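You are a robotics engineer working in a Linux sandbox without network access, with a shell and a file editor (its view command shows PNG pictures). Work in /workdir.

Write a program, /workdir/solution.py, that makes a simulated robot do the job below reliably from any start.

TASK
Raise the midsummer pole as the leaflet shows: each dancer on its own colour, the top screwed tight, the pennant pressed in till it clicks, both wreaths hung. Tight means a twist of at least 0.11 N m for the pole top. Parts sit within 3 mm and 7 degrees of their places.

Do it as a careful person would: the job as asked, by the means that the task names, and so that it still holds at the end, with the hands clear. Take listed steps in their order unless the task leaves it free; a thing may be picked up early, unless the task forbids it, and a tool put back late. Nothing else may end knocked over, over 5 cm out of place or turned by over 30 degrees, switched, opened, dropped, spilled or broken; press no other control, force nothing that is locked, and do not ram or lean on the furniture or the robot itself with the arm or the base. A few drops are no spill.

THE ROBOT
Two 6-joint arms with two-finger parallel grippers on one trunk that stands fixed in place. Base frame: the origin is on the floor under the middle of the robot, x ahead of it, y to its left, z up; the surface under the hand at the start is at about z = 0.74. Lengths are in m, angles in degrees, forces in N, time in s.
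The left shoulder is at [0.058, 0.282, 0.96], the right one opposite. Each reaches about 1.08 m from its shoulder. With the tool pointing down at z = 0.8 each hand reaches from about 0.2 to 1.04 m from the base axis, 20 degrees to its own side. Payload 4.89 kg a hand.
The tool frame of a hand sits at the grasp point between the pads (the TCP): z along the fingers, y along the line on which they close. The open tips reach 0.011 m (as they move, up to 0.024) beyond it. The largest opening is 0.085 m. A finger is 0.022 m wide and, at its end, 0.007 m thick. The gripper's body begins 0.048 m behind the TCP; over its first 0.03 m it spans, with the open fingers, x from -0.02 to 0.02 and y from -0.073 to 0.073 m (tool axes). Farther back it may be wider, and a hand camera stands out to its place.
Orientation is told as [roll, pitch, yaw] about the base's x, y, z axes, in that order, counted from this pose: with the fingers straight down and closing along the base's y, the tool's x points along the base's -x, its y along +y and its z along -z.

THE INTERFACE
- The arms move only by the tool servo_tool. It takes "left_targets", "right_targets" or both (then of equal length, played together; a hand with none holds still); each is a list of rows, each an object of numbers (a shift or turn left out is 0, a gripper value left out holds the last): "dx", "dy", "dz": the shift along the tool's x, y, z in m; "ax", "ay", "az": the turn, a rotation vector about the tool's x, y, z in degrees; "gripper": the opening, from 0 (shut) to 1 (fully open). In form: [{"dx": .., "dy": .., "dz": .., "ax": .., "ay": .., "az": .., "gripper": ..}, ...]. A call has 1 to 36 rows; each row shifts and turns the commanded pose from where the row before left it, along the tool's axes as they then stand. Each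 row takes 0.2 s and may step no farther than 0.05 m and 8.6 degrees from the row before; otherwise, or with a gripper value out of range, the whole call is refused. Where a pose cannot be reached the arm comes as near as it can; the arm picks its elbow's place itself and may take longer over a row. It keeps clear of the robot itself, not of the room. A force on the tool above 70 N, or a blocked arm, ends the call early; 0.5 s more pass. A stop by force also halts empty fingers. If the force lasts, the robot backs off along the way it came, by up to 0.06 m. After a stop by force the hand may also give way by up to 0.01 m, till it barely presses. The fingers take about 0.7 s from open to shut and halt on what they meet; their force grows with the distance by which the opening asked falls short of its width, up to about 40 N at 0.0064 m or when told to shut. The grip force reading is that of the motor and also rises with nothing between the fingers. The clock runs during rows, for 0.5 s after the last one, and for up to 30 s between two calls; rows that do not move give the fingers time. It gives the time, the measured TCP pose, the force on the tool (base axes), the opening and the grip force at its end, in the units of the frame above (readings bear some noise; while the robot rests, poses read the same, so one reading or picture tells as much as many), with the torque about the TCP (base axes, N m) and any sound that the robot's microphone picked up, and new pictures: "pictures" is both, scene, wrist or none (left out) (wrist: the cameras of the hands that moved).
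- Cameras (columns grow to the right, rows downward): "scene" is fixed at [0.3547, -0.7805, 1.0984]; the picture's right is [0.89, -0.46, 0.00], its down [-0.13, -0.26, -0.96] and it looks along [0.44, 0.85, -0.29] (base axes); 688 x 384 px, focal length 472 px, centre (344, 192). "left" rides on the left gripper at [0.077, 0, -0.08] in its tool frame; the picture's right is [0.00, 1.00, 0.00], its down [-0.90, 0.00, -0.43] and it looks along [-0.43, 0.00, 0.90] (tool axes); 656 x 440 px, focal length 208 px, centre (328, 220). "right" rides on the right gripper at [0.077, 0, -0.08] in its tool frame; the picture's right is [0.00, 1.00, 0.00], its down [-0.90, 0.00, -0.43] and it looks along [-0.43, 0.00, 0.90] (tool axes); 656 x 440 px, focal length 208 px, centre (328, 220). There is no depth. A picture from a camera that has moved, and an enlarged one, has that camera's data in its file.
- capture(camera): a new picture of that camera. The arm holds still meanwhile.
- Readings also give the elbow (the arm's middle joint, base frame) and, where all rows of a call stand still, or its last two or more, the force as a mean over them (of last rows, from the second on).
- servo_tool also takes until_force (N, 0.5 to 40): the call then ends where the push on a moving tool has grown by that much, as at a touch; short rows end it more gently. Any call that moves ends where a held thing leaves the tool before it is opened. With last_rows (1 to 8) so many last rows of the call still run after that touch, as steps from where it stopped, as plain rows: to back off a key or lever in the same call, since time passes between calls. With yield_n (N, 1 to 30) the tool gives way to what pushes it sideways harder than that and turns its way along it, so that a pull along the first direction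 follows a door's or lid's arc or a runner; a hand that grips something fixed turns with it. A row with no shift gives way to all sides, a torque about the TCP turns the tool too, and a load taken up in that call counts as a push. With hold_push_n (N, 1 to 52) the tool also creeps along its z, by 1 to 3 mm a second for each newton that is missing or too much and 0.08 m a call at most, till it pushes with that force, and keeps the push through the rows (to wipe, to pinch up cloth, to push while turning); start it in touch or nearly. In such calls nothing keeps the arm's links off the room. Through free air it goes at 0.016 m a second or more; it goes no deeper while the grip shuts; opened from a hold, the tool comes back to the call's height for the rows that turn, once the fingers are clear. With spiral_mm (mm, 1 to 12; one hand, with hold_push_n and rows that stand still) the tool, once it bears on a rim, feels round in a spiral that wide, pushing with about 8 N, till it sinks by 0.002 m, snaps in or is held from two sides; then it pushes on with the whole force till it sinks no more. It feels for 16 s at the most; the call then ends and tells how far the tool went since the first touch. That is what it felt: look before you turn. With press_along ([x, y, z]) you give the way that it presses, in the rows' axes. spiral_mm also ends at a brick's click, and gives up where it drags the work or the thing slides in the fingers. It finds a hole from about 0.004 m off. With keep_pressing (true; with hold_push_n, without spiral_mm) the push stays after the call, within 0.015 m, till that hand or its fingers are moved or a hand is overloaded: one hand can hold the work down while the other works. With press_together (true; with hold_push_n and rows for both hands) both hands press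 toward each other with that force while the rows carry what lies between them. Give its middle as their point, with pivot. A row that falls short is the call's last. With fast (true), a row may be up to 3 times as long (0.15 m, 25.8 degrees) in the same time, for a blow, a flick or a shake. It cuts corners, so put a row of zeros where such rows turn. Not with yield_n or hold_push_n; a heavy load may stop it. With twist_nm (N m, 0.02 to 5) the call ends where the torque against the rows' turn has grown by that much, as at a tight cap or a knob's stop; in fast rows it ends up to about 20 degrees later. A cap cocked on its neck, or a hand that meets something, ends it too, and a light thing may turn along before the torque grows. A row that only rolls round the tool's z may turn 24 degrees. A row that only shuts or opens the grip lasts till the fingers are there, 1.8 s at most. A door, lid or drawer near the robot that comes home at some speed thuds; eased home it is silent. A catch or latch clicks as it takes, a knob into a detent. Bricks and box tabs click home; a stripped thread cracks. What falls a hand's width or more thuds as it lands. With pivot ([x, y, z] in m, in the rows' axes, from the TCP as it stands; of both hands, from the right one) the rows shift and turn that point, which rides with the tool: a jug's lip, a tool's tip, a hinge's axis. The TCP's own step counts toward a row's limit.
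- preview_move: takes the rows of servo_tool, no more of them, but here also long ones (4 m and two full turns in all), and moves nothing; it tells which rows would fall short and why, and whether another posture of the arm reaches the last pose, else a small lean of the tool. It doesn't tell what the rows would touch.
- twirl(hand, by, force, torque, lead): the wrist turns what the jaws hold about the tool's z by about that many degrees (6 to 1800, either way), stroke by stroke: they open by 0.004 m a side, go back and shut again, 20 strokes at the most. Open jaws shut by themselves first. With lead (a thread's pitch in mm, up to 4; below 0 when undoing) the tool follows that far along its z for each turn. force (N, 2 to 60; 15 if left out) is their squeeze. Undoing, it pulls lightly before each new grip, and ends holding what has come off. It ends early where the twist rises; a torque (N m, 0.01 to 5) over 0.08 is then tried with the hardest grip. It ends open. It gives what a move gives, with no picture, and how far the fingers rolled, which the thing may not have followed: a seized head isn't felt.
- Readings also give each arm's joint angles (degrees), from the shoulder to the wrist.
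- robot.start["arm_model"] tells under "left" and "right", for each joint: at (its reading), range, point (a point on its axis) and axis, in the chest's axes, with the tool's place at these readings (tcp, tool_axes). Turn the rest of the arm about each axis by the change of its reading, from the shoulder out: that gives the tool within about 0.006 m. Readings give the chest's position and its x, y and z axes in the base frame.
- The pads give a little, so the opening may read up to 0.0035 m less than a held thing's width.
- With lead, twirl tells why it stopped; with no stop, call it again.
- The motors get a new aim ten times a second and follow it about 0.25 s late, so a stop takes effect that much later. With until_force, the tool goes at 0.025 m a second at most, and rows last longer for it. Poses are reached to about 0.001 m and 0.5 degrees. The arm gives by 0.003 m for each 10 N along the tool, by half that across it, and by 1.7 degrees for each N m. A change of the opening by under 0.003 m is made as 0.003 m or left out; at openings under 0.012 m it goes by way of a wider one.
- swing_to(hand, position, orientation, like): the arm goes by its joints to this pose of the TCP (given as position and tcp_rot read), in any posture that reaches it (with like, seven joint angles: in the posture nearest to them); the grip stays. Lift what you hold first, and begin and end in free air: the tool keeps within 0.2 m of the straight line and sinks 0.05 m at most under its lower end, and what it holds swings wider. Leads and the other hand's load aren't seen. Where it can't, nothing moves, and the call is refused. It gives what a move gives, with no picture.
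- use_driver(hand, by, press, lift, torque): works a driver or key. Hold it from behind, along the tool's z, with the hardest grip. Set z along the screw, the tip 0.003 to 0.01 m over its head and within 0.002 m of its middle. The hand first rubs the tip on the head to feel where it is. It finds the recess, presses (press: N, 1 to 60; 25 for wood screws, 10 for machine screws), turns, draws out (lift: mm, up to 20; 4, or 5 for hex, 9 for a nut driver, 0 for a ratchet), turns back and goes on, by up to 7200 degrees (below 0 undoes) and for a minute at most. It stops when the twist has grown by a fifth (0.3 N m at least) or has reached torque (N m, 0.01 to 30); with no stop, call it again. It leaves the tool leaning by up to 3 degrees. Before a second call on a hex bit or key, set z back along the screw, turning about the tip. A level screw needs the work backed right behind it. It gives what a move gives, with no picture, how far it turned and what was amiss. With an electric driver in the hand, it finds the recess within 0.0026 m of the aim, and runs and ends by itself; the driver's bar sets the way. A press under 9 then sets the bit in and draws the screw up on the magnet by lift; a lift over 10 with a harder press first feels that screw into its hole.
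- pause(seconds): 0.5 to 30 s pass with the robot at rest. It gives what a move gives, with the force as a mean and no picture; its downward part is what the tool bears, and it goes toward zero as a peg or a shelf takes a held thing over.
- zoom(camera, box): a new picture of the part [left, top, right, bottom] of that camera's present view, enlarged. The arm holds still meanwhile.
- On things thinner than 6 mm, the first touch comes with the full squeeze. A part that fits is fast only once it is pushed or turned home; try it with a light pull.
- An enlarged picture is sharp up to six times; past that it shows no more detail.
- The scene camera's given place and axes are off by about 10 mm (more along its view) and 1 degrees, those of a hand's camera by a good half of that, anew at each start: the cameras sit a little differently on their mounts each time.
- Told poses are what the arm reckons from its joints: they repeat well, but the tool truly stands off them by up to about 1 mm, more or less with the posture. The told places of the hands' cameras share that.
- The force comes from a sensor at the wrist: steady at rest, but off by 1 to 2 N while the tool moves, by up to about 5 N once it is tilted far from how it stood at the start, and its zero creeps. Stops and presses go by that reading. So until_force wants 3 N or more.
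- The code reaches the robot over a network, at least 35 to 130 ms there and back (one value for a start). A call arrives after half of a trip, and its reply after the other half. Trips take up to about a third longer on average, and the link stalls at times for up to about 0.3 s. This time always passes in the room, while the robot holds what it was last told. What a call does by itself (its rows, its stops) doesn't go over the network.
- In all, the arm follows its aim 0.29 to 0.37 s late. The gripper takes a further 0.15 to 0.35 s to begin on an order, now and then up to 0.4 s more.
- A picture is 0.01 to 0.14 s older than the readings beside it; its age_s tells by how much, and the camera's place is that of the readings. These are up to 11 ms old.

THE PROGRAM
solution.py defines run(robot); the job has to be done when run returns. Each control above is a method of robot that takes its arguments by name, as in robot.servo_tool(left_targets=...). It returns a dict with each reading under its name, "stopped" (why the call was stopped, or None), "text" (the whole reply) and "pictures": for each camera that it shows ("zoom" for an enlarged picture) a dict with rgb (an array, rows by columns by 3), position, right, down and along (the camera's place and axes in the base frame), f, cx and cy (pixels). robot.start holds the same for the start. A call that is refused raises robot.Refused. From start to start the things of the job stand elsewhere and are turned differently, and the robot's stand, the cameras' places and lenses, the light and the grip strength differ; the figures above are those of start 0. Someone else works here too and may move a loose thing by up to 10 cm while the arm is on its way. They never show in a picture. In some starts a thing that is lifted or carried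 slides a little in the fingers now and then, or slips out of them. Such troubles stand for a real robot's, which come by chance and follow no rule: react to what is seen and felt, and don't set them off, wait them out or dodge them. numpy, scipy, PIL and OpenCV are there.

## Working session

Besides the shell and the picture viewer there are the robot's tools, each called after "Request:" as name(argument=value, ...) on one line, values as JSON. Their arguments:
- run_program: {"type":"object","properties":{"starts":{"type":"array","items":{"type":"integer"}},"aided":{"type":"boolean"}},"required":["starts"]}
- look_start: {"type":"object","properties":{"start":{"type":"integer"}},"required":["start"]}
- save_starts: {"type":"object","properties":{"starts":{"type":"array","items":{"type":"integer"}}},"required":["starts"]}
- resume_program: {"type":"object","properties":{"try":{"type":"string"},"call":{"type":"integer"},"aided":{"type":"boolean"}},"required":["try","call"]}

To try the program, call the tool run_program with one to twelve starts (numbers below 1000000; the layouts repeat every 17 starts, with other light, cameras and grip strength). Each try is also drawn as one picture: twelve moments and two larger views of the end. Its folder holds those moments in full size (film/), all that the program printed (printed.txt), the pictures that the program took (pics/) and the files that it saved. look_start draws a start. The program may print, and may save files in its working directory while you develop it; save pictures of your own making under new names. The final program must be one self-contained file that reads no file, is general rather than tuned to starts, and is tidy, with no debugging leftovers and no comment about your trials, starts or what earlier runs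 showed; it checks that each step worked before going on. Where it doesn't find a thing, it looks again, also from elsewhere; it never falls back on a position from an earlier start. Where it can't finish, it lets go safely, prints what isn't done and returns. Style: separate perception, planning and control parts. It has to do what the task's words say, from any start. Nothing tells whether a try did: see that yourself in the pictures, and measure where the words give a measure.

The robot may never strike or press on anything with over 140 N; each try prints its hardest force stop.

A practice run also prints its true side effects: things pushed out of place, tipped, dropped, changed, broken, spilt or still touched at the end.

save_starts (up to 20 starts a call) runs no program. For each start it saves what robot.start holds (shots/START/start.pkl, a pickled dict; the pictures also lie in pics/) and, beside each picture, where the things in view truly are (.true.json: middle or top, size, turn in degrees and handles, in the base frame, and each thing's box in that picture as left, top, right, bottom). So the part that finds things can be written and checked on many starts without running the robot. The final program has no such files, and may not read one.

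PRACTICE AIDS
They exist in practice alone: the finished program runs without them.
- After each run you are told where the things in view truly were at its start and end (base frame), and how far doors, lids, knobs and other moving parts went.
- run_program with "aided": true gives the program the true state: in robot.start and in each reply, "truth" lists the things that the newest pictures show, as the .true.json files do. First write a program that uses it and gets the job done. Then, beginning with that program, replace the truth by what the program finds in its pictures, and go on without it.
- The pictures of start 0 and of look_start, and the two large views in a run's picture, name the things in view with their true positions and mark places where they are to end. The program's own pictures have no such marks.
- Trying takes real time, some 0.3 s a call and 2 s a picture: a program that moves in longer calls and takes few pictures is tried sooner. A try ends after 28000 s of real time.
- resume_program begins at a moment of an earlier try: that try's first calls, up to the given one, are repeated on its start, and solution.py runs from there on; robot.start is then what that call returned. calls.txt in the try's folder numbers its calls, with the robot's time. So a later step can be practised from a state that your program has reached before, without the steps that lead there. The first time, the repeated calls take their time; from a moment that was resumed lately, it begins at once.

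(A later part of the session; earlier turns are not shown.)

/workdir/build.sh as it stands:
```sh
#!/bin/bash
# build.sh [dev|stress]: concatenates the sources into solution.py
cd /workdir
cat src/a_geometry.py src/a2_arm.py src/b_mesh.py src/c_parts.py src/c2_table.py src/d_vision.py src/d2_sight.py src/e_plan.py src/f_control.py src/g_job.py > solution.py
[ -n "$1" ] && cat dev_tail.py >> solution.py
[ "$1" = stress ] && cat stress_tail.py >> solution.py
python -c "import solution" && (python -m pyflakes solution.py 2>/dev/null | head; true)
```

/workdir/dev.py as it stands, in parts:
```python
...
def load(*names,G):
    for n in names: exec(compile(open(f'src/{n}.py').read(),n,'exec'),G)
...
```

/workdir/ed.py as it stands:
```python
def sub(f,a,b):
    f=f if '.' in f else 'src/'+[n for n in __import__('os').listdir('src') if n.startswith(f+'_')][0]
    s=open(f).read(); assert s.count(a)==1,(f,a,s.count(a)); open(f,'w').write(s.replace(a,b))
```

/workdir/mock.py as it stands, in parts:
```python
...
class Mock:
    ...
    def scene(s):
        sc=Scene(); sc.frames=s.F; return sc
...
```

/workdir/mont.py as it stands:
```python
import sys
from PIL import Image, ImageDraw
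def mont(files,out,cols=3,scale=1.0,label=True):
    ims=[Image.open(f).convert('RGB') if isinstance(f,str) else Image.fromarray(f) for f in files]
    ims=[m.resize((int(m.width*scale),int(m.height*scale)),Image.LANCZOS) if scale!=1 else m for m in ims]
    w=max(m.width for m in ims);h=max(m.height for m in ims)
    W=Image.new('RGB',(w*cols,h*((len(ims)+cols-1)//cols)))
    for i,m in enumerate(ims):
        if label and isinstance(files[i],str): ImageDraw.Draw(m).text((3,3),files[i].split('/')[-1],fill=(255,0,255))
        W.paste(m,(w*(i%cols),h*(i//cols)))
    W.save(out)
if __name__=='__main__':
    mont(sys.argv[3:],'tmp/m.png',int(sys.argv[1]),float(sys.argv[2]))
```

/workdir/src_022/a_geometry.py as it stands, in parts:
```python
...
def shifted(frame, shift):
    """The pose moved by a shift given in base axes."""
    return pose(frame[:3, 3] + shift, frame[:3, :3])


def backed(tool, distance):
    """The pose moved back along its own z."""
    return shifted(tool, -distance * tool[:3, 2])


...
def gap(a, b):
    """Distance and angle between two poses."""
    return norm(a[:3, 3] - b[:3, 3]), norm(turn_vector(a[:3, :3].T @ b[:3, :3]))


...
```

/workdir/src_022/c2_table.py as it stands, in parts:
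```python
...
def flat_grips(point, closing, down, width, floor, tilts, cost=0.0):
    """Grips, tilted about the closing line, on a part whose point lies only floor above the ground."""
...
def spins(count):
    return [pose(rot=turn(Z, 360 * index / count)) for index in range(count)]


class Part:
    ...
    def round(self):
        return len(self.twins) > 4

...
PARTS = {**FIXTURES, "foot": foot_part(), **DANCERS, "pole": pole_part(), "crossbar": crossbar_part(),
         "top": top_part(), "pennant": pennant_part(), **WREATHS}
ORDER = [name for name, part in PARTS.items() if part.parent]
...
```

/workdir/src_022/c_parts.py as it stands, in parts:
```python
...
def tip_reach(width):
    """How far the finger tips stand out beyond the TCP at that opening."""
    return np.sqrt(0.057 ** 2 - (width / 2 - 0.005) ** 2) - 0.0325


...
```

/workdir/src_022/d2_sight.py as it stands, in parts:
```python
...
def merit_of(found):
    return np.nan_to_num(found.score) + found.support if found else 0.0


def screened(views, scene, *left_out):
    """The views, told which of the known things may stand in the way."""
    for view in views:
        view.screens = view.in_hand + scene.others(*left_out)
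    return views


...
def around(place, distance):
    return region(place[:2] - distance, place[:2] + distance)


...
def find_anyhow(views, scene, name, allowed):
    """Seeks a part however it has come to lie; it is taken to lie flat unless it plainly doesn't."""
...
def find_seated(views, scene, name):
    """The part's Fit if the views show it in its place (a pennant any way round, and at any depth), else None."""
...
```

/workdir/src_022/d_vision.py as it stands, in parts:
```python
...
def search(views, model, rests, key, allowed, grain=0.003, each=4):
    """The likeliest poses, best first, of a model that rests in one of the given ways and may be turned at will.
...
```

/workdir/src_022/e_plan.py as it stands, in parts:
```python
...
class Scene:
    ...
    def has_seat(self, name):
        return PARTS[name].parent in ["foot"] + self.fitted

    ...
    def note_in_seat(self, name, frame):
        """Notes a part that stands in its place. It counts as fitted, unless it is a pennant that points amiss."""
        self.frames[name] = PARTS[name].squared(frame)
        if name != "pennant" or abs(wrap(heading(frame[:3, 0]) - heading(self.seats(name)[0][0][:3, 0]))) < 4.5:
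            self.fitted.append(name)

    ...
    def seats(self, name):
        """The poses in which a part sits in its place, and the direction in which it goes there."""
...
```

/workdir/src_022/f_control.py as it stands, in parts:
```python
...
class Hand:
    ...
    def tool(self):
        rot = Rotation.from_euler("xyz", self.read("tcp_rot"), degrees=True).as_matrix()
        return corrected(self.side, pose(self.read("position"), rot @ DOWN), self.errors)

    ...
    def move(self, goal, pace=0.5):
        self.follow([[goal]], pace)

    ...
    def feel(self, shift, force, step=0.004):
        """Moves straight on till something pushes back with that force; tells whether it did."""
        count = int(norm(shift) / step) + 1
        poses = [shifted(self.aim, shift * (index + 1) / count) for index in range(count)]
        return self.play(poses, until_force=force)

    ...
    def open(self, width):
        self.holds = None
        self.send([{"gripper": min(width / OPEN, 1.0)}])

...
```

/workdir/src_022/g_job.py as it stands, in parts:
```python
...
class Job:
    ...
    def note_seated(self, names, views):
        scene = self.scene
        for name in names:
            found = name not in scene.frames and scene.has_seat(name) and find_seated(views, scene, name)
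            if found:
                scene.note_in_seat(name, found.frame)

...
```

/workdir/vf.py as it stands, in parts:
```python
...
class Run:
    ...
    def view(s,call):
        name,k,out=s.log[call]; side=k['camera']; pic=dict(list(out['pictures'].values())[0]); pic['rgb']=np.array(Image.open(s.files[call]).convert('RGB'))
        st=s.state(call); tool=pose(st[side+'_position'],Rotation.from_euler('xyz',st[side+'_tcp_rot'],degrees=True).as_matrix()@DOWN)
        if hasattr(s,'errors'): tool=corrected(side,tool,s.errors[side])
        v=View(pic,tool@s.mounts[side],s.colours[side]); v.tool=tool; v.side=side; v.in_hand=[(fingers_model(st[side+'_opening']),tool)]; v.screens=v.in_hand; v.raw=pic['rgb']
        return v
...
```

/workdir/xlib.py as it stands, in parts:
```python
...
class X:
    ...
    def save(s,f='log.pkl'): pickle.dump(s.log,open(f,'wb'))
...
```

```bash
cd /workdir; export OMP_NUM_THREADS=1; python vf.py 022_start10 377 385 389 395; n=$(grep -n "pennant slipped" runs/022_start12/trace.txt | head -1 | cut -d: -f1); sed -n "$((n+8)),$((n+130))p" runs/022_start12/trace.txt | grep -v -E "travel|survey|forget_moved|find foot|seek|take_stock" | cut -c1-175 | head -60
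```

```text
 460 1009.1     ~ find pennant sup 0.50 sc 0.58 at [788.4 -119.2 742.0] yaw -13 zz 0.02
 460 1009.1     ~ tumbled pennant 4 sup 0.54 sc 0.89 at [782.6 -117.4 759.9] zz -0.01 cpu 40
 460 1009.1     = far pennant off [-0.4 1.6 -0.1] tilt 90 true 90
 460 1009.1 make_sure pennant
 460 1009.1   inspect pennant [782.6 -117.4 759.9] 0.07605
 468 1058.6     ~ find pennant sup 0.53 sc 0.60 at [787.3 -119.0 742.0] yaw -14 zz 0.02
 468 1058.6     ~ tumbled pennant 3 sup 0.47 sc 0.90 at [783.2 -117.4 760.5] zz -0.02 cpu 35
 468 1058.6     = close pennant off [0.2 1.6 0.5] tilt 91 true 90
 468 1058.6 free_up pennant
 468 1058.6   drag pennant drag(4.2 right [-69 -58 0] lean15)
 470 1094.4     look_again right pennant
 471 1094.4       ~ level pennant sup 0.48/0.34 sc 0.76 at [770.4 -82.7 745.4] d [-1.1 0.0 -0.0] [-0.0 -0.0 2.8]
 471 1094.4       ~ level pennant sup 0.49/0.31 sc 0.74 at [771.2 -82.4 745.4] d [-7.4 0.3 0.0] [-0.0 -0.0 2.3]
 471 1094.4       ~ level pennant sup 0.50/0.34 sc 0.74 at [770.8 -82.6 745.4] d [-4.2 -5.9 -0.0] [-0.0 -0.0 2.6]
 471 1094.4       ~ level pennant sup 0.47/0.32 sc 0.74 at [770.4 -82.7 745.4] d [2.4 -6.0 -0.0] [-0.0 -0.0 2.8]
 471 1094.4       ~ level pennant sup 0.46/0.33 sc 0.75 at [770.1 -82.8 745.4] d [5.6 -0.1 -0.0] [-0.0 -0.0 3.1]
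 471 1094.4       ~ level pennant sup 0.48/0.35 sc 0.75 at [770.2 -82.8 745.4] d [2.2 6.0 -0.0] [-0.0 -0.0 3.0]
 471 1094.4       ~ level pennant sup 0.48/0.33 sc 0.74 at [770.6 -82.7 745.4] d [-4.4 6.1 0.0] [-0.0 -0.0 2.7]
 472 1097.2     shut ->  at[776.2 -125.0 833.7] F[1.2 0.5 0.0] M[-0.07 0.18 0.07] w0.0
 475 1103.7     feel [-5.6 3.2 -24.1] 3 0.002 -> 0 at[762.5 -117.0 773.3] F[1.6 0.1 0.2] M[-0.01 0.24 0.07] w0.0
 476 1109.3     wipe [-68.9 -57.9 0.0] ->  at[693.7 -175.3 764.8] F[3.7 1.1 2.8] M[-0.01 0.26 0.08] w0.0
 494 1138.9         ~ find pennant sup 0.44 sc 0.59 at [788.3 -118.9 742.0] yaw -13 zz 0.02
 494 1138.9         ~ tumbled pennant 4 sup 0.53 sc 0.89 at [782.9 -117.2 759.6] zz -0.01 cpu 34
 494 1138.9         = far pennant off [-0.1 1.8 -0.4] tilt 91 true 90
 494 1138.9 make_sure pennant
 494 1138.9   inspect pennant [782.9 -117.2 759.6] 0.07605
 502 1188.3     ~ find pennant sup 0.55 sc 0.60 at [787.3 -119.1 741.9] yaw -13 zz 0.02
 502 1188.3     ~ tumbled pennant 3 sup 0.43 sc 0.90 at [783.0 -117.5 760.4] zz -0.04 cpu 22
 502 1188.3     = close pennant off [-0.0 1.5 0.4] tilt 92 true 90
 502 1188.3 free_up pennant
 502 1188.3   drag pennant drag(7.8 right [-85 -31 0] lean15)
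 504 1219.5     look_again right pennant
 505 1219.5       ~ level pennant sup 0.46/0.37 sc 0.74 at [770.5 -82.0 745.7] d [-0.2 0.8 -0.0] [-0.0 -0.0 1.7]
 505 1219.5       ~ level pennant sup 0.46/0.31 sc 0.74 at [771.5 -81.7 745.7] d [-6.3 1.1 0.0] [-0.0 -0.0 0.9]
 505 1219.5       ~ level pennant sup 0.44/0.30 sc 0.74 at [771.2 -81.8 745.7] d [-3.1 -5.0 -0.0] [-0.0 -0.0 1.3]
 505 1219.5       ~ level pennant sup 0.47/0.33 sc 0.74 at [770.4 -82.1 745.7] d [3.1 -5.2 -0.0] [-0.0 -0.0 1.8]
 505 1219.5       ~ level pennant sup 0.43/0.29 sc 0.77 at [769.7 -82.3 745.7] d [6.0 0.5 -0.0] [-0.0 -0.0 2.2]
 505 1219.5       ~ level pennant sup 0.43/0.29 sc 0.75 at [769.8 -82.3 745.7] d [2.5 6.6 -0.0] [-0.0 -0.0 2.2]
 505 1219.5       ~ level pennant sup 0.48/0.36 sc 0.75 at [770.6 -82.1 745.7] d [-3.6 6.9 0.0] [-0.0 -0.0 1.6]
 506 1221.9     shut ->  at[776.0 -125.1 834.3] F[0.7 0.1 -0.3] M[0.00 0.12 0.05] w0.0
 508 1227.3     feel [-5.6 3.2 -24.1] 3 0.002 -> 0 at[763.2 -117.1 774.1] F[0.9 0.0 0.2] M[0.00 0.14 0.05] w0.0
 509 1232.8     wipe [-84.6 -30.8 0.0] ->  at[678.9 -147.5 764.7] F[2.8 0.9 2.6] M[0.00 0.16 0.05] w0.0
 526 1261.5         ~ find pennant sup 0.46 sc 0.61 at [788.5 -119.4 742.0] yaw -13 zz 0.02
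 526 1261.5         ~ tumbled pennant 4 sup 0.42 sc 0.76 at [781.7 -113.4 750.9] zz -0.03 cpu 38
 526 1261.5         = far pennant off [-1.3 5.6 -9.1] tilt 92 true 90
 526 1261.5 make_sure pennant
 526 1261.5   inspect pennant [781.7 -113.4 750.9] 0.07605
 533 1310.9     ~ find pennant sup 0.54 sc 0.58 at [787.2 -119.3 742.0] yaw -14 zz 0.02
 533 1310.9     ~ tumbled pennant 3 sup 0.47 sc 0.91 at [783.2 -117.5 760.6] zz -0.02 cpu 31
 533 1310.9     = close pennant off [0.2 1.5 0.6] tilt 91 true 90
 533 1310.9 free_up pennant
 533 1310.9   drag pennant drag(10.7 right [-50 -42 0] lean15)
 535 1346.9     look_again right pennant
 536 1346.9       ~ level pennant sup 0.49/0.36 sc 0.75 at [770.7 -83.0 745.4] d [-0.9 -0.1 -0.0] [-0.0 -0.0 2.6]
 536 1346.9       ~ level pennant sup 0.51/0.37 sc 0.75 at [771.2 -82.8 745.4] d [-7.3 0.1 0.0] [-0.0 -0.0 2.2]
 536 1346.9       ~ level pennant sup 0.51/0.36 sc 0.76 at [771.0 -82.9 745.4] d [-4.0 -6.0 -0.0] [-0.0 -0.0 2.3]
 536 1346.9       ~ level pennant sup 0.49/0.36 sc 0.75 at [770.6 -83.0 745.4] d [2.6 -6.1 -0.0] [-0.0 -0.0 2.6]
 536 1346.9       ~ level pennant sup 0.47/0.31 sc 0.75 at [770.3 -83.1 745.4] d [5.8 -0.2 -0.0] [-0.0 -0.0 2.9]
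 536 1346.9       ~ level pennant sup 0.49/0.35 sc 0.77 at [770.4 -83.1 745.4] d [2.3 5.9 -0.0] [-0.0 -0.0 2.8]
 536 1346.9       ~ level pennant sup 0.49/0.35 sc 0.75 at [770.8 -82.9 745.4] d [-4.3 6.0 0.0] [-0.0 -0.0 2.5]
```

View /workdir/tmp/m.png

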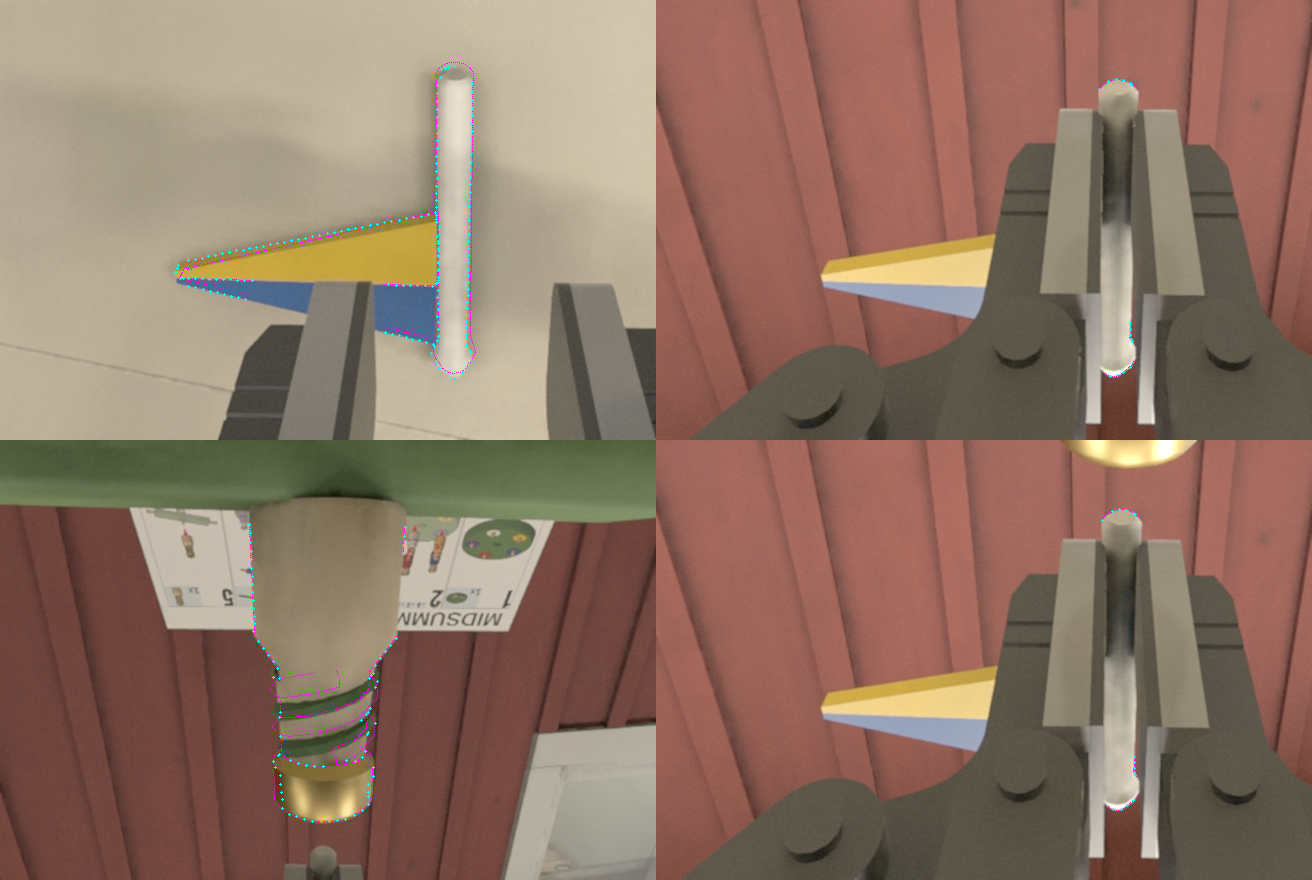

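```bash
cd /workdir; export OMP_NUM_THREADS=1 OPENBLAS_NUM_THREADS=1
python - <<'E'
from ed import sub
sub('c2','''flat_grips(0.017 * Z, Y, X, 0.006, 0.0032, (0,), 3)''','''flat_grips(0.0185 * Z, Y, X, 0.006, 0.0032, (0,), 3)''')
sub('c2','''        turns = spins(72) if self.round or self.lying_grips else self.twins
''','''        turns = spins(72) if self.round or self.lying_grips and len(self.twins) > 1 else self.twins
''')
sub('e','''def attempt_of(name, side, grip):''','''def sideways(name, tool):
    """Whether this is the pennant, held level by the side of its mast: only the mast's very end is then free."""
    return name == "pennant" and tool[2, 2] > -0.5


def attempt_of(name, side, grip):''')
sub('g','''        (seats, way), any_spin = self.scene.seats(hand.holds), hand.holds == "pennant" and planned[2, 2] > -0.5
''','''        (seats, way), any_spin = self.scene.seats(hand.holds), sideways(hand.holds, planned)
''')
sub('g','''        entry, stiff = PARTS[name].entry, PARTS[name].stiff
''','''        entry, stiff = PARTS[name].entry, PARTS[name].stiff + 0.0035 * sideways(name, planned)
''')
sub('g','''        if gap(found.frame, seat)[0] < 0.006:
            scene.note_in_seat(name, found.frame)

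    # ----- the last''','''        if gap(found.frame, seat)[0] < 0.006 and not sideways(name, hand.aim):
            scene.note_in_seat(name, found.frame)

    # ----- the last''')
sub('g','''            hand.move(backed(tool, 0.012))
            hand.feel(0.025 * tool[:3, 2], 3, 0.002)
''','''            hand.move(shifted(tool, 0.012 * Z))
            hand.feel((scene.table + tip_reach(0) - 0.012 - tool[2, 3]) * Z, 3, 0.002)
''')
E
grep -n "def drag" -A18 src/g_job.py; python - <<'E'
import pickle
L=pickle.load(open('/workdir/runs/022_start12/log.pkl','rb'))
print([ (t['name'],t['centre'],t.get('tilt')) for t in L['log'][466][2].get('truth',[])][:20])
E
sed -n 440,448p runs/022_start12/calls.txt | cut -c1-200; python - <<'E'
import sys; sys.argv=['x']
from vf import *
R=Run('022_start12'); ims=[R.view(c).raw for c in range(460,472) if R.log[c][0]=='zoom']
import numpy as np
from PIL import Image
ims=[np.uint8(i) for i in ims][:4]
Image.fromarray(np.vstack([np.hstack(ims[:2]),np.hstack(ims[2:4])])).save('tmp/m.png')
E
```

```text
344:    def drag(self, name, drag):
345-        """Drags a part into the open, with the shut finger tips pressed on it."""
346-        scene = self.scene
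347-        hand, planned = self.hands[drag.side], scene.frames[name]
348-        scene.failures += [("drag", name), (name, drag.shift.tobytes())]
349-        self.travel(hand, backed(drag.tool, 0.05))
350-        hand.open(0.04)
351-        if self.look_again(hand, name) and gap(scene.frames[name], planned)[0] < 0.008:
352-            tool = shifted(drag.tool, apply(scene.frames[name], PARTS[name].touch) - apply(planned, PARTS[name].touch))
353-            hand.shut()
354-            hand.way_out = 0.0, 0.05
355-            hand.move(shifted(tool, 0.012 * Z))
356-            hand.feel((scene.table + tip_reach(0) - 0.012 - tool[2, 3]) * Z, 3, 0.002)
357-            hand.wipe(drag.shift)
358-            hand.let_go()
359-            scene.forget(name)
360-            self.take_stock()
361-
362-    def free_up(self, name, site=None):
[('maypole foot', [0.72, -0.009, 0.756], 0), ('peg dancer', [0.667, -0.01, 0.788], 0), ('peg dancer', [0.704, -0.06, 0.788], 0), ('peg dancer', [0.762, -0.04, 0.788], 0), ('peg dancer', [0.762, 0.022, 0.788], 0), ('peg dancer', [0.704, 0.041, 0.788], 0), ('garlanded pole', [0.72, -0.009, 0.84], 0), ('crossbar', [0.72, -0.009, 0.918], 0), ('flower wreath', [0.711, 0.485, 0.747], 86), ('flower wreath', [0.728, 0.208, 0.747], 86), ('pole top', [0.72, -0.009, 0.951], 0), ('pennant', [0.783, -0.119, 0.76], 90)]
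440 979.6 s servo_tool
441 983.4 s servo_tool
442 984.7 s servo_tool
443 986.0 s servo_tool
444 989.8 s servo_tool
445 990.9 s servo_tool
446 991.0 s zoom
447 991.2 s capture
448 994.8 s servo_tool
```

View /workdir/tmp/m.png

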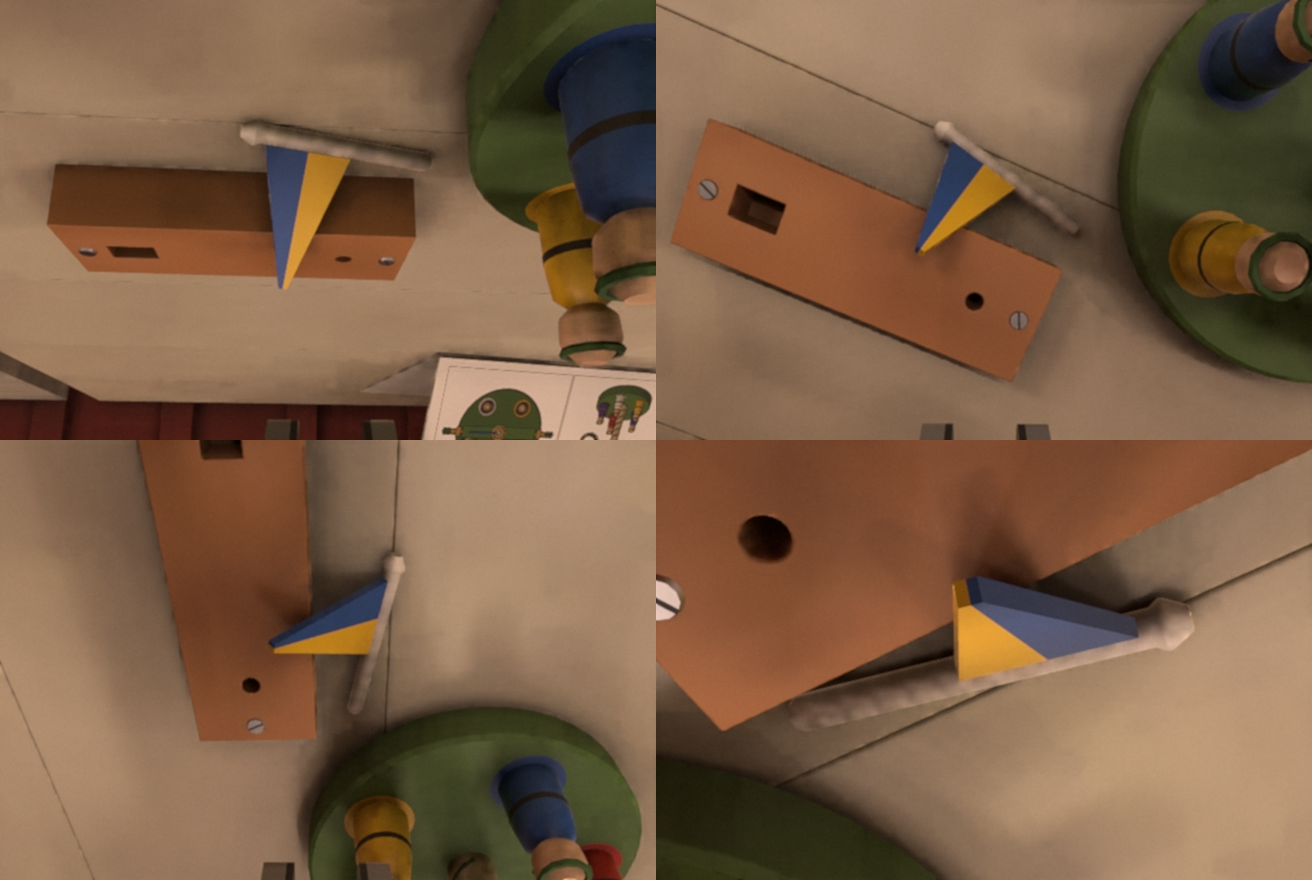

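```bash
cd /workdir; sed -i 's/^_ODDS = .*/_ODDS = dict()/' stress_tail.py; ./build.sh stress
```

```text
(no output)
```

Request:
resume_program(try="022_start12", call=444, aided=true)

```text
start 12: the program ran to its end; ended at 1856 s after 393 calls; force stops 0; side effects: none; picture: runs/023_start12/film.png
truly, at the start (base frame, m): maypole foot middle [0.878, 0.05, 0.756], turned 145.0 degrees; peg dancer middle [0.783, 0.25, 0.766], turned -127.0 degrees; peg dancer middle [0.685, 0.014, 0.766], turned 152.0 degrees; peg dancer middle [0.644, 0.2, 0.766], turned 117.0 degrees; peg dancer middle [0.843, 0.268, 0.766], turned -77.0 degrees; peg dancer middle [0.818, 0.201, 0.766], turned -69.0 degrees; garlanded pole middle [0.81, -0.19, 0.842], turned -90.0 degrees; crossbar middle [0.666, -0.182, 0.746], turned -104.0 degrees; flower wreath middle [0.805, 0.577, 0.747], turned -61.0 degrees; flower wreath middle [0.711, 0.109, 0.747], turned 115.0 degrees; pole top middle [0.95, -0.292, 0.752], turned -176.0 degrees; pennant middle [0.835, -0.106, 0.777], turned 10.0 degrees; address label middle [0.785, 0.72, 0.815], turned -90.0 degrees
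truly, at the end (base frame, m): maypole foot middle [0.72, 0.01, 0.756], turned 89.0 degrees; peg dancer middle [0.667, 0.011, 0.788], turned -129.0 degrees; peg dancer middle [0.703, -0.04, 0.788], turned 127.0 degrees; peg dancer middle [0.762, -0.022, 0.788], turned 124.0 degrees; peg dancer middle [0.763, 0.041, 0.788], turned -130.0 degrees; peg dancer middle [0.705, 0.061, 0.788], turned -78.0 degrees; garlanded pole middle [0.72, 0.011, 0.84], turned -93.0 degrees; crossbar middle [0.72, 0.011, 0.918], turned -93.0 degrees; flower wreath middle [0.711, 0.485, 0.747], turned 15.0 degrees; flower wreath middle [0.728, 0.208, 0.747], turned 85.0 degrees; pole top middle [0.72, 0.011, 0.951], turned -117.0 degrees; pennant middle [0.783, -0.119, 0.76], turned -13.0 degrees
truly, parts that move: green mailer right inner wall turns from 90 (shut) to 0 (open) degrees: 0 at the start, 0 to 0 on the way, 0 at the end; green mailer right wall top turns from 90 (shut) to 0 (open) degrees: 0 at the start, 0 to 0 on the way, 0 at the end
drops []
The red dancer may not look outward.
The blue dancer may not look outward.
The yellow dancer may not look outward.
The purple dancer may not look outward.
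Mishap: no hand can bring the white dancer to its place
Mishap: no hand can bring the white dancer to its place
Mishap: no hand can bring the white dancer to its place
Mishap: no hand can bring the white dancer to its place
Mishap: no hand can bring the white dancer to its place
Mishap: no hand can bring the white dancer to its place
Mishap: no hand can bring the white dancer to its place
Mishap: no hand can bring the white dancer to its place
Mishap: no hand can bring the white dancer to its place
Mishap: no hand can bring the white dancer to its place
Mishap: no hand can bring the white dancer to its place
Mishap: no hand can bring the white dancer to its place
Mishap: no hand can bring the white dancer to its place
Mishap: no hand can bring the white dancer to its place
Not done: fitting the white dancer, fitting the pennant, fitting the left wreath, fitting the right wreath, turning the white dancer outward, pressing the pennant home
sim 1856 cpu 275 calls 394
```

```bash
cd /workdir; grep -v -E "travel|survey|find foot" runs/023_start12/trace.txt | cut -c1-160 | sed -n 1,95p
```

```text
   3    0.0 empty_hands
   3    0.0 take_stock
  19 1011.7   seek   
  19 1011.7     ~ find leaflet sup 1.00 sc 0.71 at [1175.9 170.1 874.1] yaw -104 zz 1.00
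  19 1011.7   calibrate left
  21 1023.7     ~ firm foot sup 0.55/0.55 sc 0.79 at [721.7 -12.9 751.1] d [2.4 0.0 11.1] [-0.5 -0.2 -1.6]
  23 1030.4     ~ firm foot sup 0.51/0.59 sc 0.81 at [711.9 -11.5 748.5] d [-5.1 3.4 8.5] [-0.4 0.2 -0.6]
  25 1037.5     ~ firm foot sup 0.52/0.53 sc 0.77 at [714.6 -12.0 750.7] d [2.2 -0.8 10.7] [-0.2 0.6 -2.3]
  27 1044.1     ~ firm foot sup 0.56/0.61 sc 0.78 at [711.5 -3.3 746.2] d [-1.8 4.9 6.1] [0.2 0.6 -0.1]
  29 1051.0     ~ firm foot sup 0.51/0.59 sc 0.82 at [711.8 -1.7 744.4] d [-3.0 2.4 4.3] [0.5 0.3 0.0]
  31 1057.7     ~ firm foot sup 0.54/0.59 sc 0.80 at [714.7 -4.5 749.3] d [-6.6 -0.2 9.3] [0.2 -0.4 0.0]
  33 1063.7     ~ firm foot sup 0.36/0.32 sc 0.64 at [719.2 -3.7 750.4] d [2.6 -0.4 10.4] [0.3 -0.0 -0.6]
  33 1063.7     ~ mount [1.65 -1.42 10.94] [-0.58 -0.01 0.20] foot [720.3 -10.0 738.8] n 6 joints [0.09 0.00 0.12 -0.01]
  33 1063.7   calibrate right
  38 1080.6     ~ firm foot sup 0.57/0.58 sc 0.77 at [715.4 -7.4 733.7] d [-0.6 -0.1 -5.1] [0.1 0.1 -0.2]
  40 1086.9     ~ firm foot sup 0.53/0.59 sc 0.80 at [722.0 -0.2 735.2] d [2.5 2.1 -3.5] [0.4 0.0 0.3]
  42 1094.8     ~ firm foot sup 0.61/0.60 sc 0.80 at [725.6 -5.9 734.0] d [-0.4 -0.2 -4.8] [-0.0 -0.4 -0.1]
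  44 1100.6     ~ firm foot sup 0.57/0.60 sc 0.78 at [728.7 -4.7 738.5] d [0.2 0.0 -0.2] [0.2 -0.3 0.1]
  46 1107.7     ~ firm foot sup 0.52/0.55 sc 0.79 at [730.3 -8.1 737.6] d [1.1 0.7 -1.1] [-0.2 -0.0 0.2]
  49 1115.5     ~ firm foot sup 0.51/0.57 sc 0.79 at [724.7 -10.0 731.7] d [0.7 4.2 -7.0] [-0.3 0.3 0.9]
  51 1122.5     ~ firm foot sup 0.51/0.57 sc 0.80 at [716.6 -6.0 732.5] d [0.5 4.1 -6.2] [0.2 0.6 0.3]
  51 1122.5     ~ mount [-1.53 -2.68 -7.55] [0.26 0.29 -0.26] foot [720.0 -8.6 738.8] n 7 joints [0.01 0.23 0.25 0.02]
  51 1122.5   seek   
  51 1122.5     ~ find leaflet sup 1.00 sc 0.66 at [1166.7 176.8 872.9] yaw -104 zz 1.00
  51 1122.5     ~ find rack sup 0.62 sc 0.76 at [810.7 -149.1 750.8] yaw -90 zz 1.00
  51 1122.5     ~ find stand sup 1.00 sc 0.86 at [809.6 465.2 798.3] yaw 97 zz 1.00
  51 1122.5     ~ find feeder sup 1.00 sc 0.90 at [801.2 721.8 776.6] yaw -88 zz 1.00
  51 1122.5     ~ seat purple dancer sup 0.39/0.36 sc 0.88 at [703.8 41.0 760.8] d [0.0 -1.2 0.0] [0.1 0.1 0.0]
  51 1122.5     ~ seat red dancer sup 0.45/0.41 sc 0.89 at [667.5 -9.8 760.8] d [0.2 -1.5 0.0] [0.1 0.0 0.0]
  51 1122.5     ~ seat blue dancer sup 0.59/0.59 sc 0.89 at [704.3 -60.0 760.8] d [0.1 -1.4 0.0] [-0.1 -0.2 -0.0]
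  51 1122.5     ~ seat yellow dancer sup 0.29/0.32 sc 0.71 at [763.2 -39.5 760.8] d [-0.1 -0.5 0.0] [0.0 -0.1 -0.0]
  51 1122.5     ~ seat white dancer sup 0.36/0.36 sc 0.55 at [762.5 21.6 760.8] d [-0.5 -1.6 0.0] [0.0 0.0 0.0]
  51 1122.5     ~ keyed pole sup 0.47/0.37 sc 0.75 at [720.7 -9.7 743.3] d [0.3 -1.6 0.0] [-0.0 -0.0 -0.0]
  51 1122.5     ~ seat crossbar sup 0.77/0.67 sc 0.87 at [720.6 -8.2 910.8] d [0.0 1.4 -0.0] [0.1 0.0 -0.2]
  51 1122.5     ~ seat top sup 0.57/0.56 sc 0.91 at [719.4 -8.8 926.5] d [-1.2 0.9 -0.0] [0.1 0.2 0.0]
  51 1122.5     ~ find purple dancer None
  51 1122.5     ~ find yellow dancer None
  51 1122.5     ~ find left wreath sup 0.92 sc 0.93 at [712.4 485.0 745.5] yaw 15 zz 0.07
  51 1122.5     ~ find right wreath sup 0.70 sc 0.90 at [729.1 208.0 745.6] yaw 85 zz 0.07
  51 1122.5     ~ find pennant None
  51 1122.5     ~ find white dancer sup 0.12 sc 0.67 at [1085.7 69.1 764.9] yaw -0 zz 1.00
  72 1185.0   seek   
  72 1185.0     ~ seat purple dancer sup 0.37/0.35 sc 0.94 at [703.5 42.3 760.8] d [-0.3 0.1 0.0] [-0.1 0.3 0.0]
  72 1185.0     ~ seat yellow dancer sup 0.41/0.43 sc 0.85 at [762.9 -40.4 760.8] d [-0.5 -1.4 0.0] [0.2 -0.2 -0.0]
  72 1185.0     ~ find purple dancer None
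  72 1185.0     ~ tumbled purple dancer 9 sup 0.39 sc 0.94 at [703.3 42.2 788.4] zz 1.00 cpu 34
  72 1185.0     = far purple dancer off [-0.7 1.2 0.4] tilt 2 true 0
  72 1185.0     ~ find pennant sup 0.42 sc 0.58 at [788.4 -120.4 741.4] yaw -14 zz 0.02
  72 1185.0     ~ tumbled pennant 9 sup 0.47 sc 0.87 at [782.8 -117.8 760.2] zz -0.01 cpu 57
  72 1185.0     = far pennant off [-0.2 1.2 0.2] tilt 91 true 90
  72 1185.0 make_sure pennant
  72 1185.0   inspect pennant [782.8 -117.8 760.2] 0.07605
  81 1236.4     ~ find pennant sup 0.53 sc 0.60 at [787.9 -118.4 741.4] yaw -14 zz 0.02
  81 1236.4     ~ tumbled pennant 3 sup 0.48 sc 0.90 at [783.7 -117.0 759.9] zz -0.03 cpu 26
  81 1236.4     = close pennant off [0.7 2.0 -0.1] tilt 92 true 90
  81 1236.4 make_sure purple dancer
  81 1236.4   inspect purple dancer [703.3 42.2 788.4] 0.06344
  90 1286.5     ~ find purple dancer None
  90 1286.5     ~ tumbled purple dancer 3 sup 0.65 sc 0.89 at [707.1 43.1 788.5] zz 1.00 cpu 12
  90 1286.5     = close purple dancer off [0.1 0.1 0.5] tilt 0 true 0
  90 1286.5 free_up purple dancer [720.0 10.0 738.8]
  90 1286.5   set_aside purple dancer carry(9.6 left w23 c3.0 tilt45 sp16 goal[860 360 739])
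  90 1286.5     grasp left purple dancer carry(9.6 left w23 c3.0 tilt45 sp16 goal[860 360 739])
  92 1309.6       look_again left purple dancer
  93 1309.6         ~ level purple dancer sup 0.65/0.60 sc 0.94 at [706.2 46.7 762.4] d [-1.0 3.6 -0.0] [-0.0 -0.0 -0.0]
  95 1315.2       feel [17.9 -30.6 -35.2] 5 -> 0 at[697.5 60.5 791.3] F[1.2 1.5 3.3] M[0.12 0.31 -0.16] w39.2
  96 1316.7       shut ->  at[697.5 60.5 791.3] F[1.1 1.3 3.5] M[0.15 0.31 -0.15] w21.6
  96 1316.7     lift left purple dancer 
  97 1319.0       feel [0.0 0.0 30.0] 12 -> 0 at[698.3 60.2 821.0] F[1.5 1.4 2.6] M[0.09 0.29 -0.21] w21.6
  97 1319.0     set_down left  [860.0 360.0 738.8]
  99 1325.6       ~ hand purple dancer sup 0.98/0.98 sc 0.73 at [865.0 362.8 763.0] d [-2.9 -0.7 3.8] [-0.2 -1.0 0.1]
 102 1332.3       feel [-0.0 -0.0 -14.0] 3 0.002 -> 1 at[842.0 350.2 769.6] F[-2.0 0.9 2.3] M[-0.11 -0.13 -0.17] w21.6
 105 1336.3       ~ level purple dancer sup 0.95/0.94 sc 0.92 at [859.2 359.9 738.8] d [-0.8 -0.1 0.0] [0.1 -0.0 0.0]
 105 1336.3 slide_foot carry(0.0 left w20 c0.0 tilt70 sp16 goal[720 10 739])
 105 1336.3   grasp left pole carry(0.0 left w20 c0.0 tilt70 sp16 goal[720 10 739])
 109 1344.5     ~ level foot sup 0.71/0.70 sc 0.93 at [722.5 -7.5 738.9] d [2.1 0.6 0.1] [0.1 -0.1 -2.6]
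 110 1344.5     ~ keyed pole sup 0.58/0.50 sc 0.68 at [722.5 -8.1 743.4] d [-0.3 1.0 0.0] [-0.2 -0.2 -0.0]
 113 1351.6     feel [41.8 -30.4 -18.5] 5 -> 0 at[712.6 -1.5 862.1] F[-0.7 2.7 5.7] M[0.31 0.60 -0.19] w36.4
 114 1353.2     shut ->  at[712.6 -1.4 862.2] F[-0.6 2.7 6.1] M[0.35 0.62 -0.19] w20.8
 118 1359.3   ~ level foot sup 0.69/0.65 sc 0.97 at [721.4 8.0 738.9] d [1.4 -2.0 0.0] [0.1 -0.1 -0.7]
 118 1359.3 turn_dancer red dancer
 118 1359.3 turn_dancer blue dancer
 118 1359.3 turn_dancer yellow dancer
 118 1359.3 tighten
 118 1359.3   grasp left pole carry(0.5 left w20 c0.0 tilt70 sp16 goal[721 7 743])
 121 1365.0     ~ level foot sup 0.84/0.83 sc 0.97 at [720.6 8.1 738.9] d [-0.8 0.1 0.0] [0.1 0.1 0.0]
 122 1365.0     ~ keyed pole sup 0.65/0.60 sc 0.64 at [720.0 8.4 743.4] d [-0.6 0.9 0.0] [0.1 -0.2 -0.0]
 125 1372.3     feel [50.6 -10.6 -18.4] 5 -> 0 at[707.5 11.2 861.8] F[-2.3 2.2 6.2] M[0.07 0.69 -0.18] w36.0
 126 1373.8     shut ->  at[707.4 11.0 861.9] F[-2.4 1.6 6.1] M[0.02 0.67 -0.17] w20.4
 130 1383.2   ~ seat top sup 0.64/0.66 sc 0.85 at [722.3 9.4 926.6] d [2.7 2.4 -0.0] [-0.2 0.6 0.0]
 132 1386.8   trim [722.3 9.4 1019.1] ->  err[0.1 0.0 0.3] 0.1
 133 1391.0   feel [0.4 0.0 -64.0] 5 -> 0 at[722.8 9.0 954.8] F[0.3 -0.9 0.5] M[0.11 0.04 -0.01] w34.0
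 133 1391.0   screw_down right [722.7 9.4 955.1] [-6.9 -0.7 1000.0] 0.0339
 134 1392.5     shut ->  at[722.8 9.1 954.9] F[0.3 -0.4 0.8] M[0.10 0.03 0.04] w25.2
 135 1393.4       !! ['stopped in row 2 (right hand): the torque grew by the amount asked; the commanded pose is now the measured one']
```

```bash
cd /workdir; python - <<'E'
import glob,re,collections
M=collections.defaultdict(list)
for f in sorted(glob.glob('runs/01[7-9]_*/trace.txt')+glob.glob('runs/02[0-2]_*/trace.txt')):
    seen=set()
    for l in open(f):
        if 'slide_foot' in l or 'fit_in' in l or 'set_aside' in l: break
        m=re.search(r'~ find (.*) sup ([\d.]+) sc ([\d.]+)',l)
        if m: M[m[1]].append(round(float(m[2])+float(m[3]),2))
for k,v in M.items(): print(k,len(v),sorted(v)[:7])
E
grep -v -E "travel|survey|find foot" runs/023_start12/trace.txt | cut -c1-160 | sed -n 95,150p; grep -n "may not" -B8 src/g_job.py | head -20
```

```text
leaflet 69 [1.52, 1.56, 1.6, 1.6, 1.62, 1.63, 1.63]
foot 69 [1.07, 1.14, 1.14, 1.14, 1.16, 1.16, 1.19]
rack 33 [1.67, 1.72, 1.73, 1.74, 1.74, 1.77, 1.79]
stand 33 [1.88, 1.89, 1.89, 1.9, 1.9, 1.9, 1.91]
feeder 33 [1.8, 1.81, 1.83, 1.83, 1.84, 1.84, 1.85]
purple dancer 33 [1.33, 1.4, 1.41, 1.41, 1.42, 1.42, 1.44]
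red dancer 33 [1.32, 1.35, 1.35, 1.38, 1.38, 1.41, 1.41]
blue dancer 33 [1.41, 1.42, 1.43, 1.46, 1.47, 1.49, 1.5]
yellow dancer 33 [1.34, 1.35, 1.36, 1.43, 1.46, 1.46, 1.47]
crossbar 33 [1.63, 1.69, 1.79, 1.8, 1.82, 1.86, 1.86]
left wreath 33 [1.52, 1.53, 1.65, 1.68, 1.69, 1.72, 1.72]
right wreath 33 [0.97, 1.01, 1.47, 1.52, 1.55, 1.58, 1.6]
pole 33 [1.36, 1.42, 1.43, 1.51, 1.51, 1.52, 1.53]
pennant 33 [1.34, 1.45, 1.47, 1.49, 1.49, 1.5, 1.52]
top 33 [1.32, 1.38, 1.4, 1.4, 1.41, 1.48, 1.49]
white dancer 33 [1.16, 1.23, 1.26, 1.27, 1.28, 1.29, 1.31]
 135 1393.4       !! ['stopped in row 2 (right hand): the torque grew by the amount asked; the commanded pose is now the measured one']
 135 1393.4     roll_by 309.8 10 -> 1 roll -160 at[722.7 9.0 954.8] F[0.2 -0.7 0.5] M[0.11 0.07 0.08] w24.4
 135 1393.4     nip_up right [-6.9 -0.7 1000.0] -0.01078
 136 1394.7       roll_by 5 2.5 -> 0 roll -155 at[722.5 8.8 954.9] F[0.0 -1.1 -0.1] M[0.11 0.03 0.37] w24.4
 137 1396.0       roll_by 5 2.5 -> 0 roll -150 at[722.3 8.7 954.9] F[-0.3 -0.9 -0.1] M[0.09 -0.01 0.40] w24.4
 138 1396.9     roll_by -9.8 10 -> 0 roll -159 at[722.7 9.2 954.8] F[-0.3 -0.9 0.3] M[0.10 0.01 -0.23] w24.0
 140 1399.2     roll_by -0.7 22 -> 0 roll -160 at[722.7 9.2 954.8] F[0.0 -0.7 -0.1] M[0.09 0.00 -0.01] w34.0
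 144 1404.5     trim [722.7 9.4 955.1] ->  err[0.2 -0.5 0.6] 0.5
 145 1405.8     shut ->  at[722.9 8.8 955.9] F[-0.2 -0.9 -0.1] M[0.06 -0.02 0.01] w24.0
 146 1406.7       !! ['stopped in row 2 (right hand): the torque grew by the amount asked; the commanded pose is now the measured one']
 146 1406.7     roll_by 310.4 10 -> 1 roll -159 at[722.7 8.7 955.9] F[-0.1 0.1 0.0] M[0.05 0.08 -0.26] w24.0
 146 1406.7     nip_up right [-6.9 -0.7 1000.0] -0.000837
 147 1408.0       roll_by 5 2.5 -> 0 roll -155 at[722.9 8.6 955.9] F[1.0 -1.5 0.1] M[0.07 0.14 0.32] w24.0
 148 1409.3       roll_by 5 2.5 -> 0 roll -150 at[722.7 8.4 955.9] F[-0.5 -0.7 -0.1] M[0.01 0.06 0.37] w24.4
 156 1425.1   ~ level foot sup 0.95/0.94 sc 0.93 at [721.2 9.8 738.9] d [0.6 1.7 0.0] [0.0 -0.0 -0.2]
 157 1425.1   ~ shaken crossbar sup 0.96/0.90 sc 0.91 at [721.3 10.0 910.9] d [-0.1 0.8 -0.0] [-0.1 0.0 -2.1]
 158 1425.1   ~ seat top sup 0.87/0.88 sc 0.91 at [720.7 9.8 922.9] d [0.5 1.1 0.0] [-0.1 0.2 0.0]
 158 1425.1 fit_in purple dancer carry(3.5 left w23 c3.0 tilt45 sp16 goal[706 60 761])
 158 1425.1   grasp left purple dancer carry(3.5 left w23 c3.0 tilt45 sp16 goal[706 60 761])
 163 1442.3     look_again left purple dancer
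 164 1442.3       ~ level purple dancer sup 0.95/0.94 sc 0.91 at [859.7 360.2 738.9] d [0.5 0.4 0.1] [0.0 0.0 0.0]
 166 1447.2     feel [30.6 17.7 -35.3] 5 -> 0 at[846.3 353.2 767.1] F[-2.3 0.8 1.9] M[-0.15 -0.08 -0.15] w40.0
 167 1448.7     shut ->  at[846.3 353.3 767.2] F[-2.5 0.7 1.9] M[-0.12 -0.11 -0.14] w22.4
 167 1448.7   lift left purple dancer 
 168 1451.0     feel [0.0 0.0 30.0] 12 -> 0 at[846.6 353.0 796.6] F[-2.6 0.6 1.1] M[-0.09 -0.15 -0.17] w22.4
 168 1451.0   insert left  [698.3 73.3 789.0]
 171 1458.5     ~ hand purple dancer sup 0.92/0.88 sc 0.75 at [705.5 59.9 825.3] d [-0.2 0.6 -0.4] [-0.4 -0.2 0.4]
 172 1458.5     ~ level foot sup 0.56/0.64 sc 0.96 at [720.5 7.7 739.0] d [-0.7 -2.1 0.0] [-0.1 -0.1 0.2]
 174 1461.5     ~ hand purple dancer sup 0.96/0.91 sc 0.73 at [704.6 58.2 784.5] d [0.1 0.1 -0.1] [-0.1 -0.0 0.1]
 175 1461.5     ~ level foot sup 0.61/0.57 sc 0.95 at [720.8 6.3 738.9] d [0.4 -1.3 -0.0] [0.1 0.1 0.1]
 179 1467.5     trim [698.2 69.8 801.9] ->  err[-0.5 -0.6 -0.1] 0.5
 180 1469.0     feel [-0.0 0.0 -18.0] 4 0.002 -> 1 at[697.7 69.4 799.2] F[1.8 1.4 3.5] M[0.11 0.29 -0.20] w22.4
 181 1474.2       !! ['the left tool went since the first touch: [-0.0001, 0.0038, -0.01]', 'stopped in row 2 (left hand): it sank and bears again, or is held f
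 181 1474.2     spiral [-0.2 2.2 -1000.0] ->  at[697.3 73.0 789.0] F[2.1 1.5 4.1] M[0.09 0.34 -0.23] w22.0
 184 1478.2   ~ level foot sup 0.61/0.61 sc 0.86 at [720.7 8.0 738.9] d [-0.2 1.6 -0.0] [0.1 -0.0 -0.3]
 185 1478.2   ~ seat purple dancer sup 0.96/0.94 sc 0.96 at [704.1 60.3 761.1] d [-1.0 1.7 0.0] [-0.2 0.2 0.0]
 185 1478.2 turn_dancer purple dancer
 185 1478.2 free_up white dancer
 185 1478.2 empty_hands
 185 1478.2 take_stock
 204 1509.4   forget_moved 
 204 1509.4   seek   
 204 1509.4 free_up white dancer
 204 1509.4 empty_hands
 204 1509.4 take_stock
 220 1538.0   forget_moved 
 220 1538.0   seek   
 220 1538.0 free_up white dancer
 220 1538.0 empty_hands
 220 1538.0 take_stock
 236 1566.4   forget_moved 
 236 1566.4   seek   
 236 1566.4 free_up white dancer
 236 1566.4 empty_hands
 236 1566.4 take_stock
 250 1592.3   forget_moved 
442-    # ----- the last touches
443-
444-    def turn_dancer(self, name):
445-        """Turns a fitted dancer on its peg till it looks outward."""
446-        scene = self.scene
447-        handy = min(SIDES, key=lambda side: gap(self.hands[side].aim, scene.frames[name])[0])
448-        turning = best_turning(scene, name, handy)
449-        if not (turning and self.face_outward(name, *turning)):
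450:            print(f"The {name} may not look outward.")
```

```bash
cd /workdir; export OMP_NUM_THREADS=1 OPENBLAS_NUM_THREADS=1
python - <<'E'
from ed import sub
sub('g','''                    scene.vague = scene.vague | {name} if self.surveyed and name in ORDER else scene.vague
''','''                    if name in ORDER and (self.surveyed or merit_of(found) < SURE):
                        scene.vague = scene.vague | {name}
''')
sub('g','''        found = views and find_anyhow(screened(views, scene), scene, name, around(place, distance))
        if merit_of(found) > 1.1:
            scene.frames[name] = self.inspected[name] = found.frame
''','''        self.note_seated([name], views)
        if views and name not in scene.frames:
            found = find_anyhow(screened(views, scene), scene, name, around(place, distance))
            if merit_of(found) > SURE:
                scene.frames[name] = self.inspected[name] = found.frame
''')
sub('g','''            found = name not in scene.frames and scene.has_seat(name) and find_seated(views, scene, name)
''','''            found = views and name not in scene.frames and scene.has_seat(name) and find_seated(views, scene, name)
''')
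sub('g','''SEEN = 0.6                          # the least merit of a fit that is trusted
''','')
sub('d2','''COARSE, FINE = (0.012''','''SEEN, SURE = 0.6, 1.1       # the least merit of a fit: where the thing is expected, and where it is not
COARSE, FINE = (0.012''')
sub('d2','''"foot" in scene.frames and merit_of(found) < 1.1:''','''"foot" in scene.frames and merit_of(found) < SURE:''')
sub('d2','''found.score > 0.6 and found.support > 0.4 and gap(found.frame, seat)[0] < 0.005''','''found.score > 0.6 and merit_of(found) > SURE and gap(found.frame, seat)[0] < 0.005''')
E
./build.sh stress
```

```text
(no output)
```

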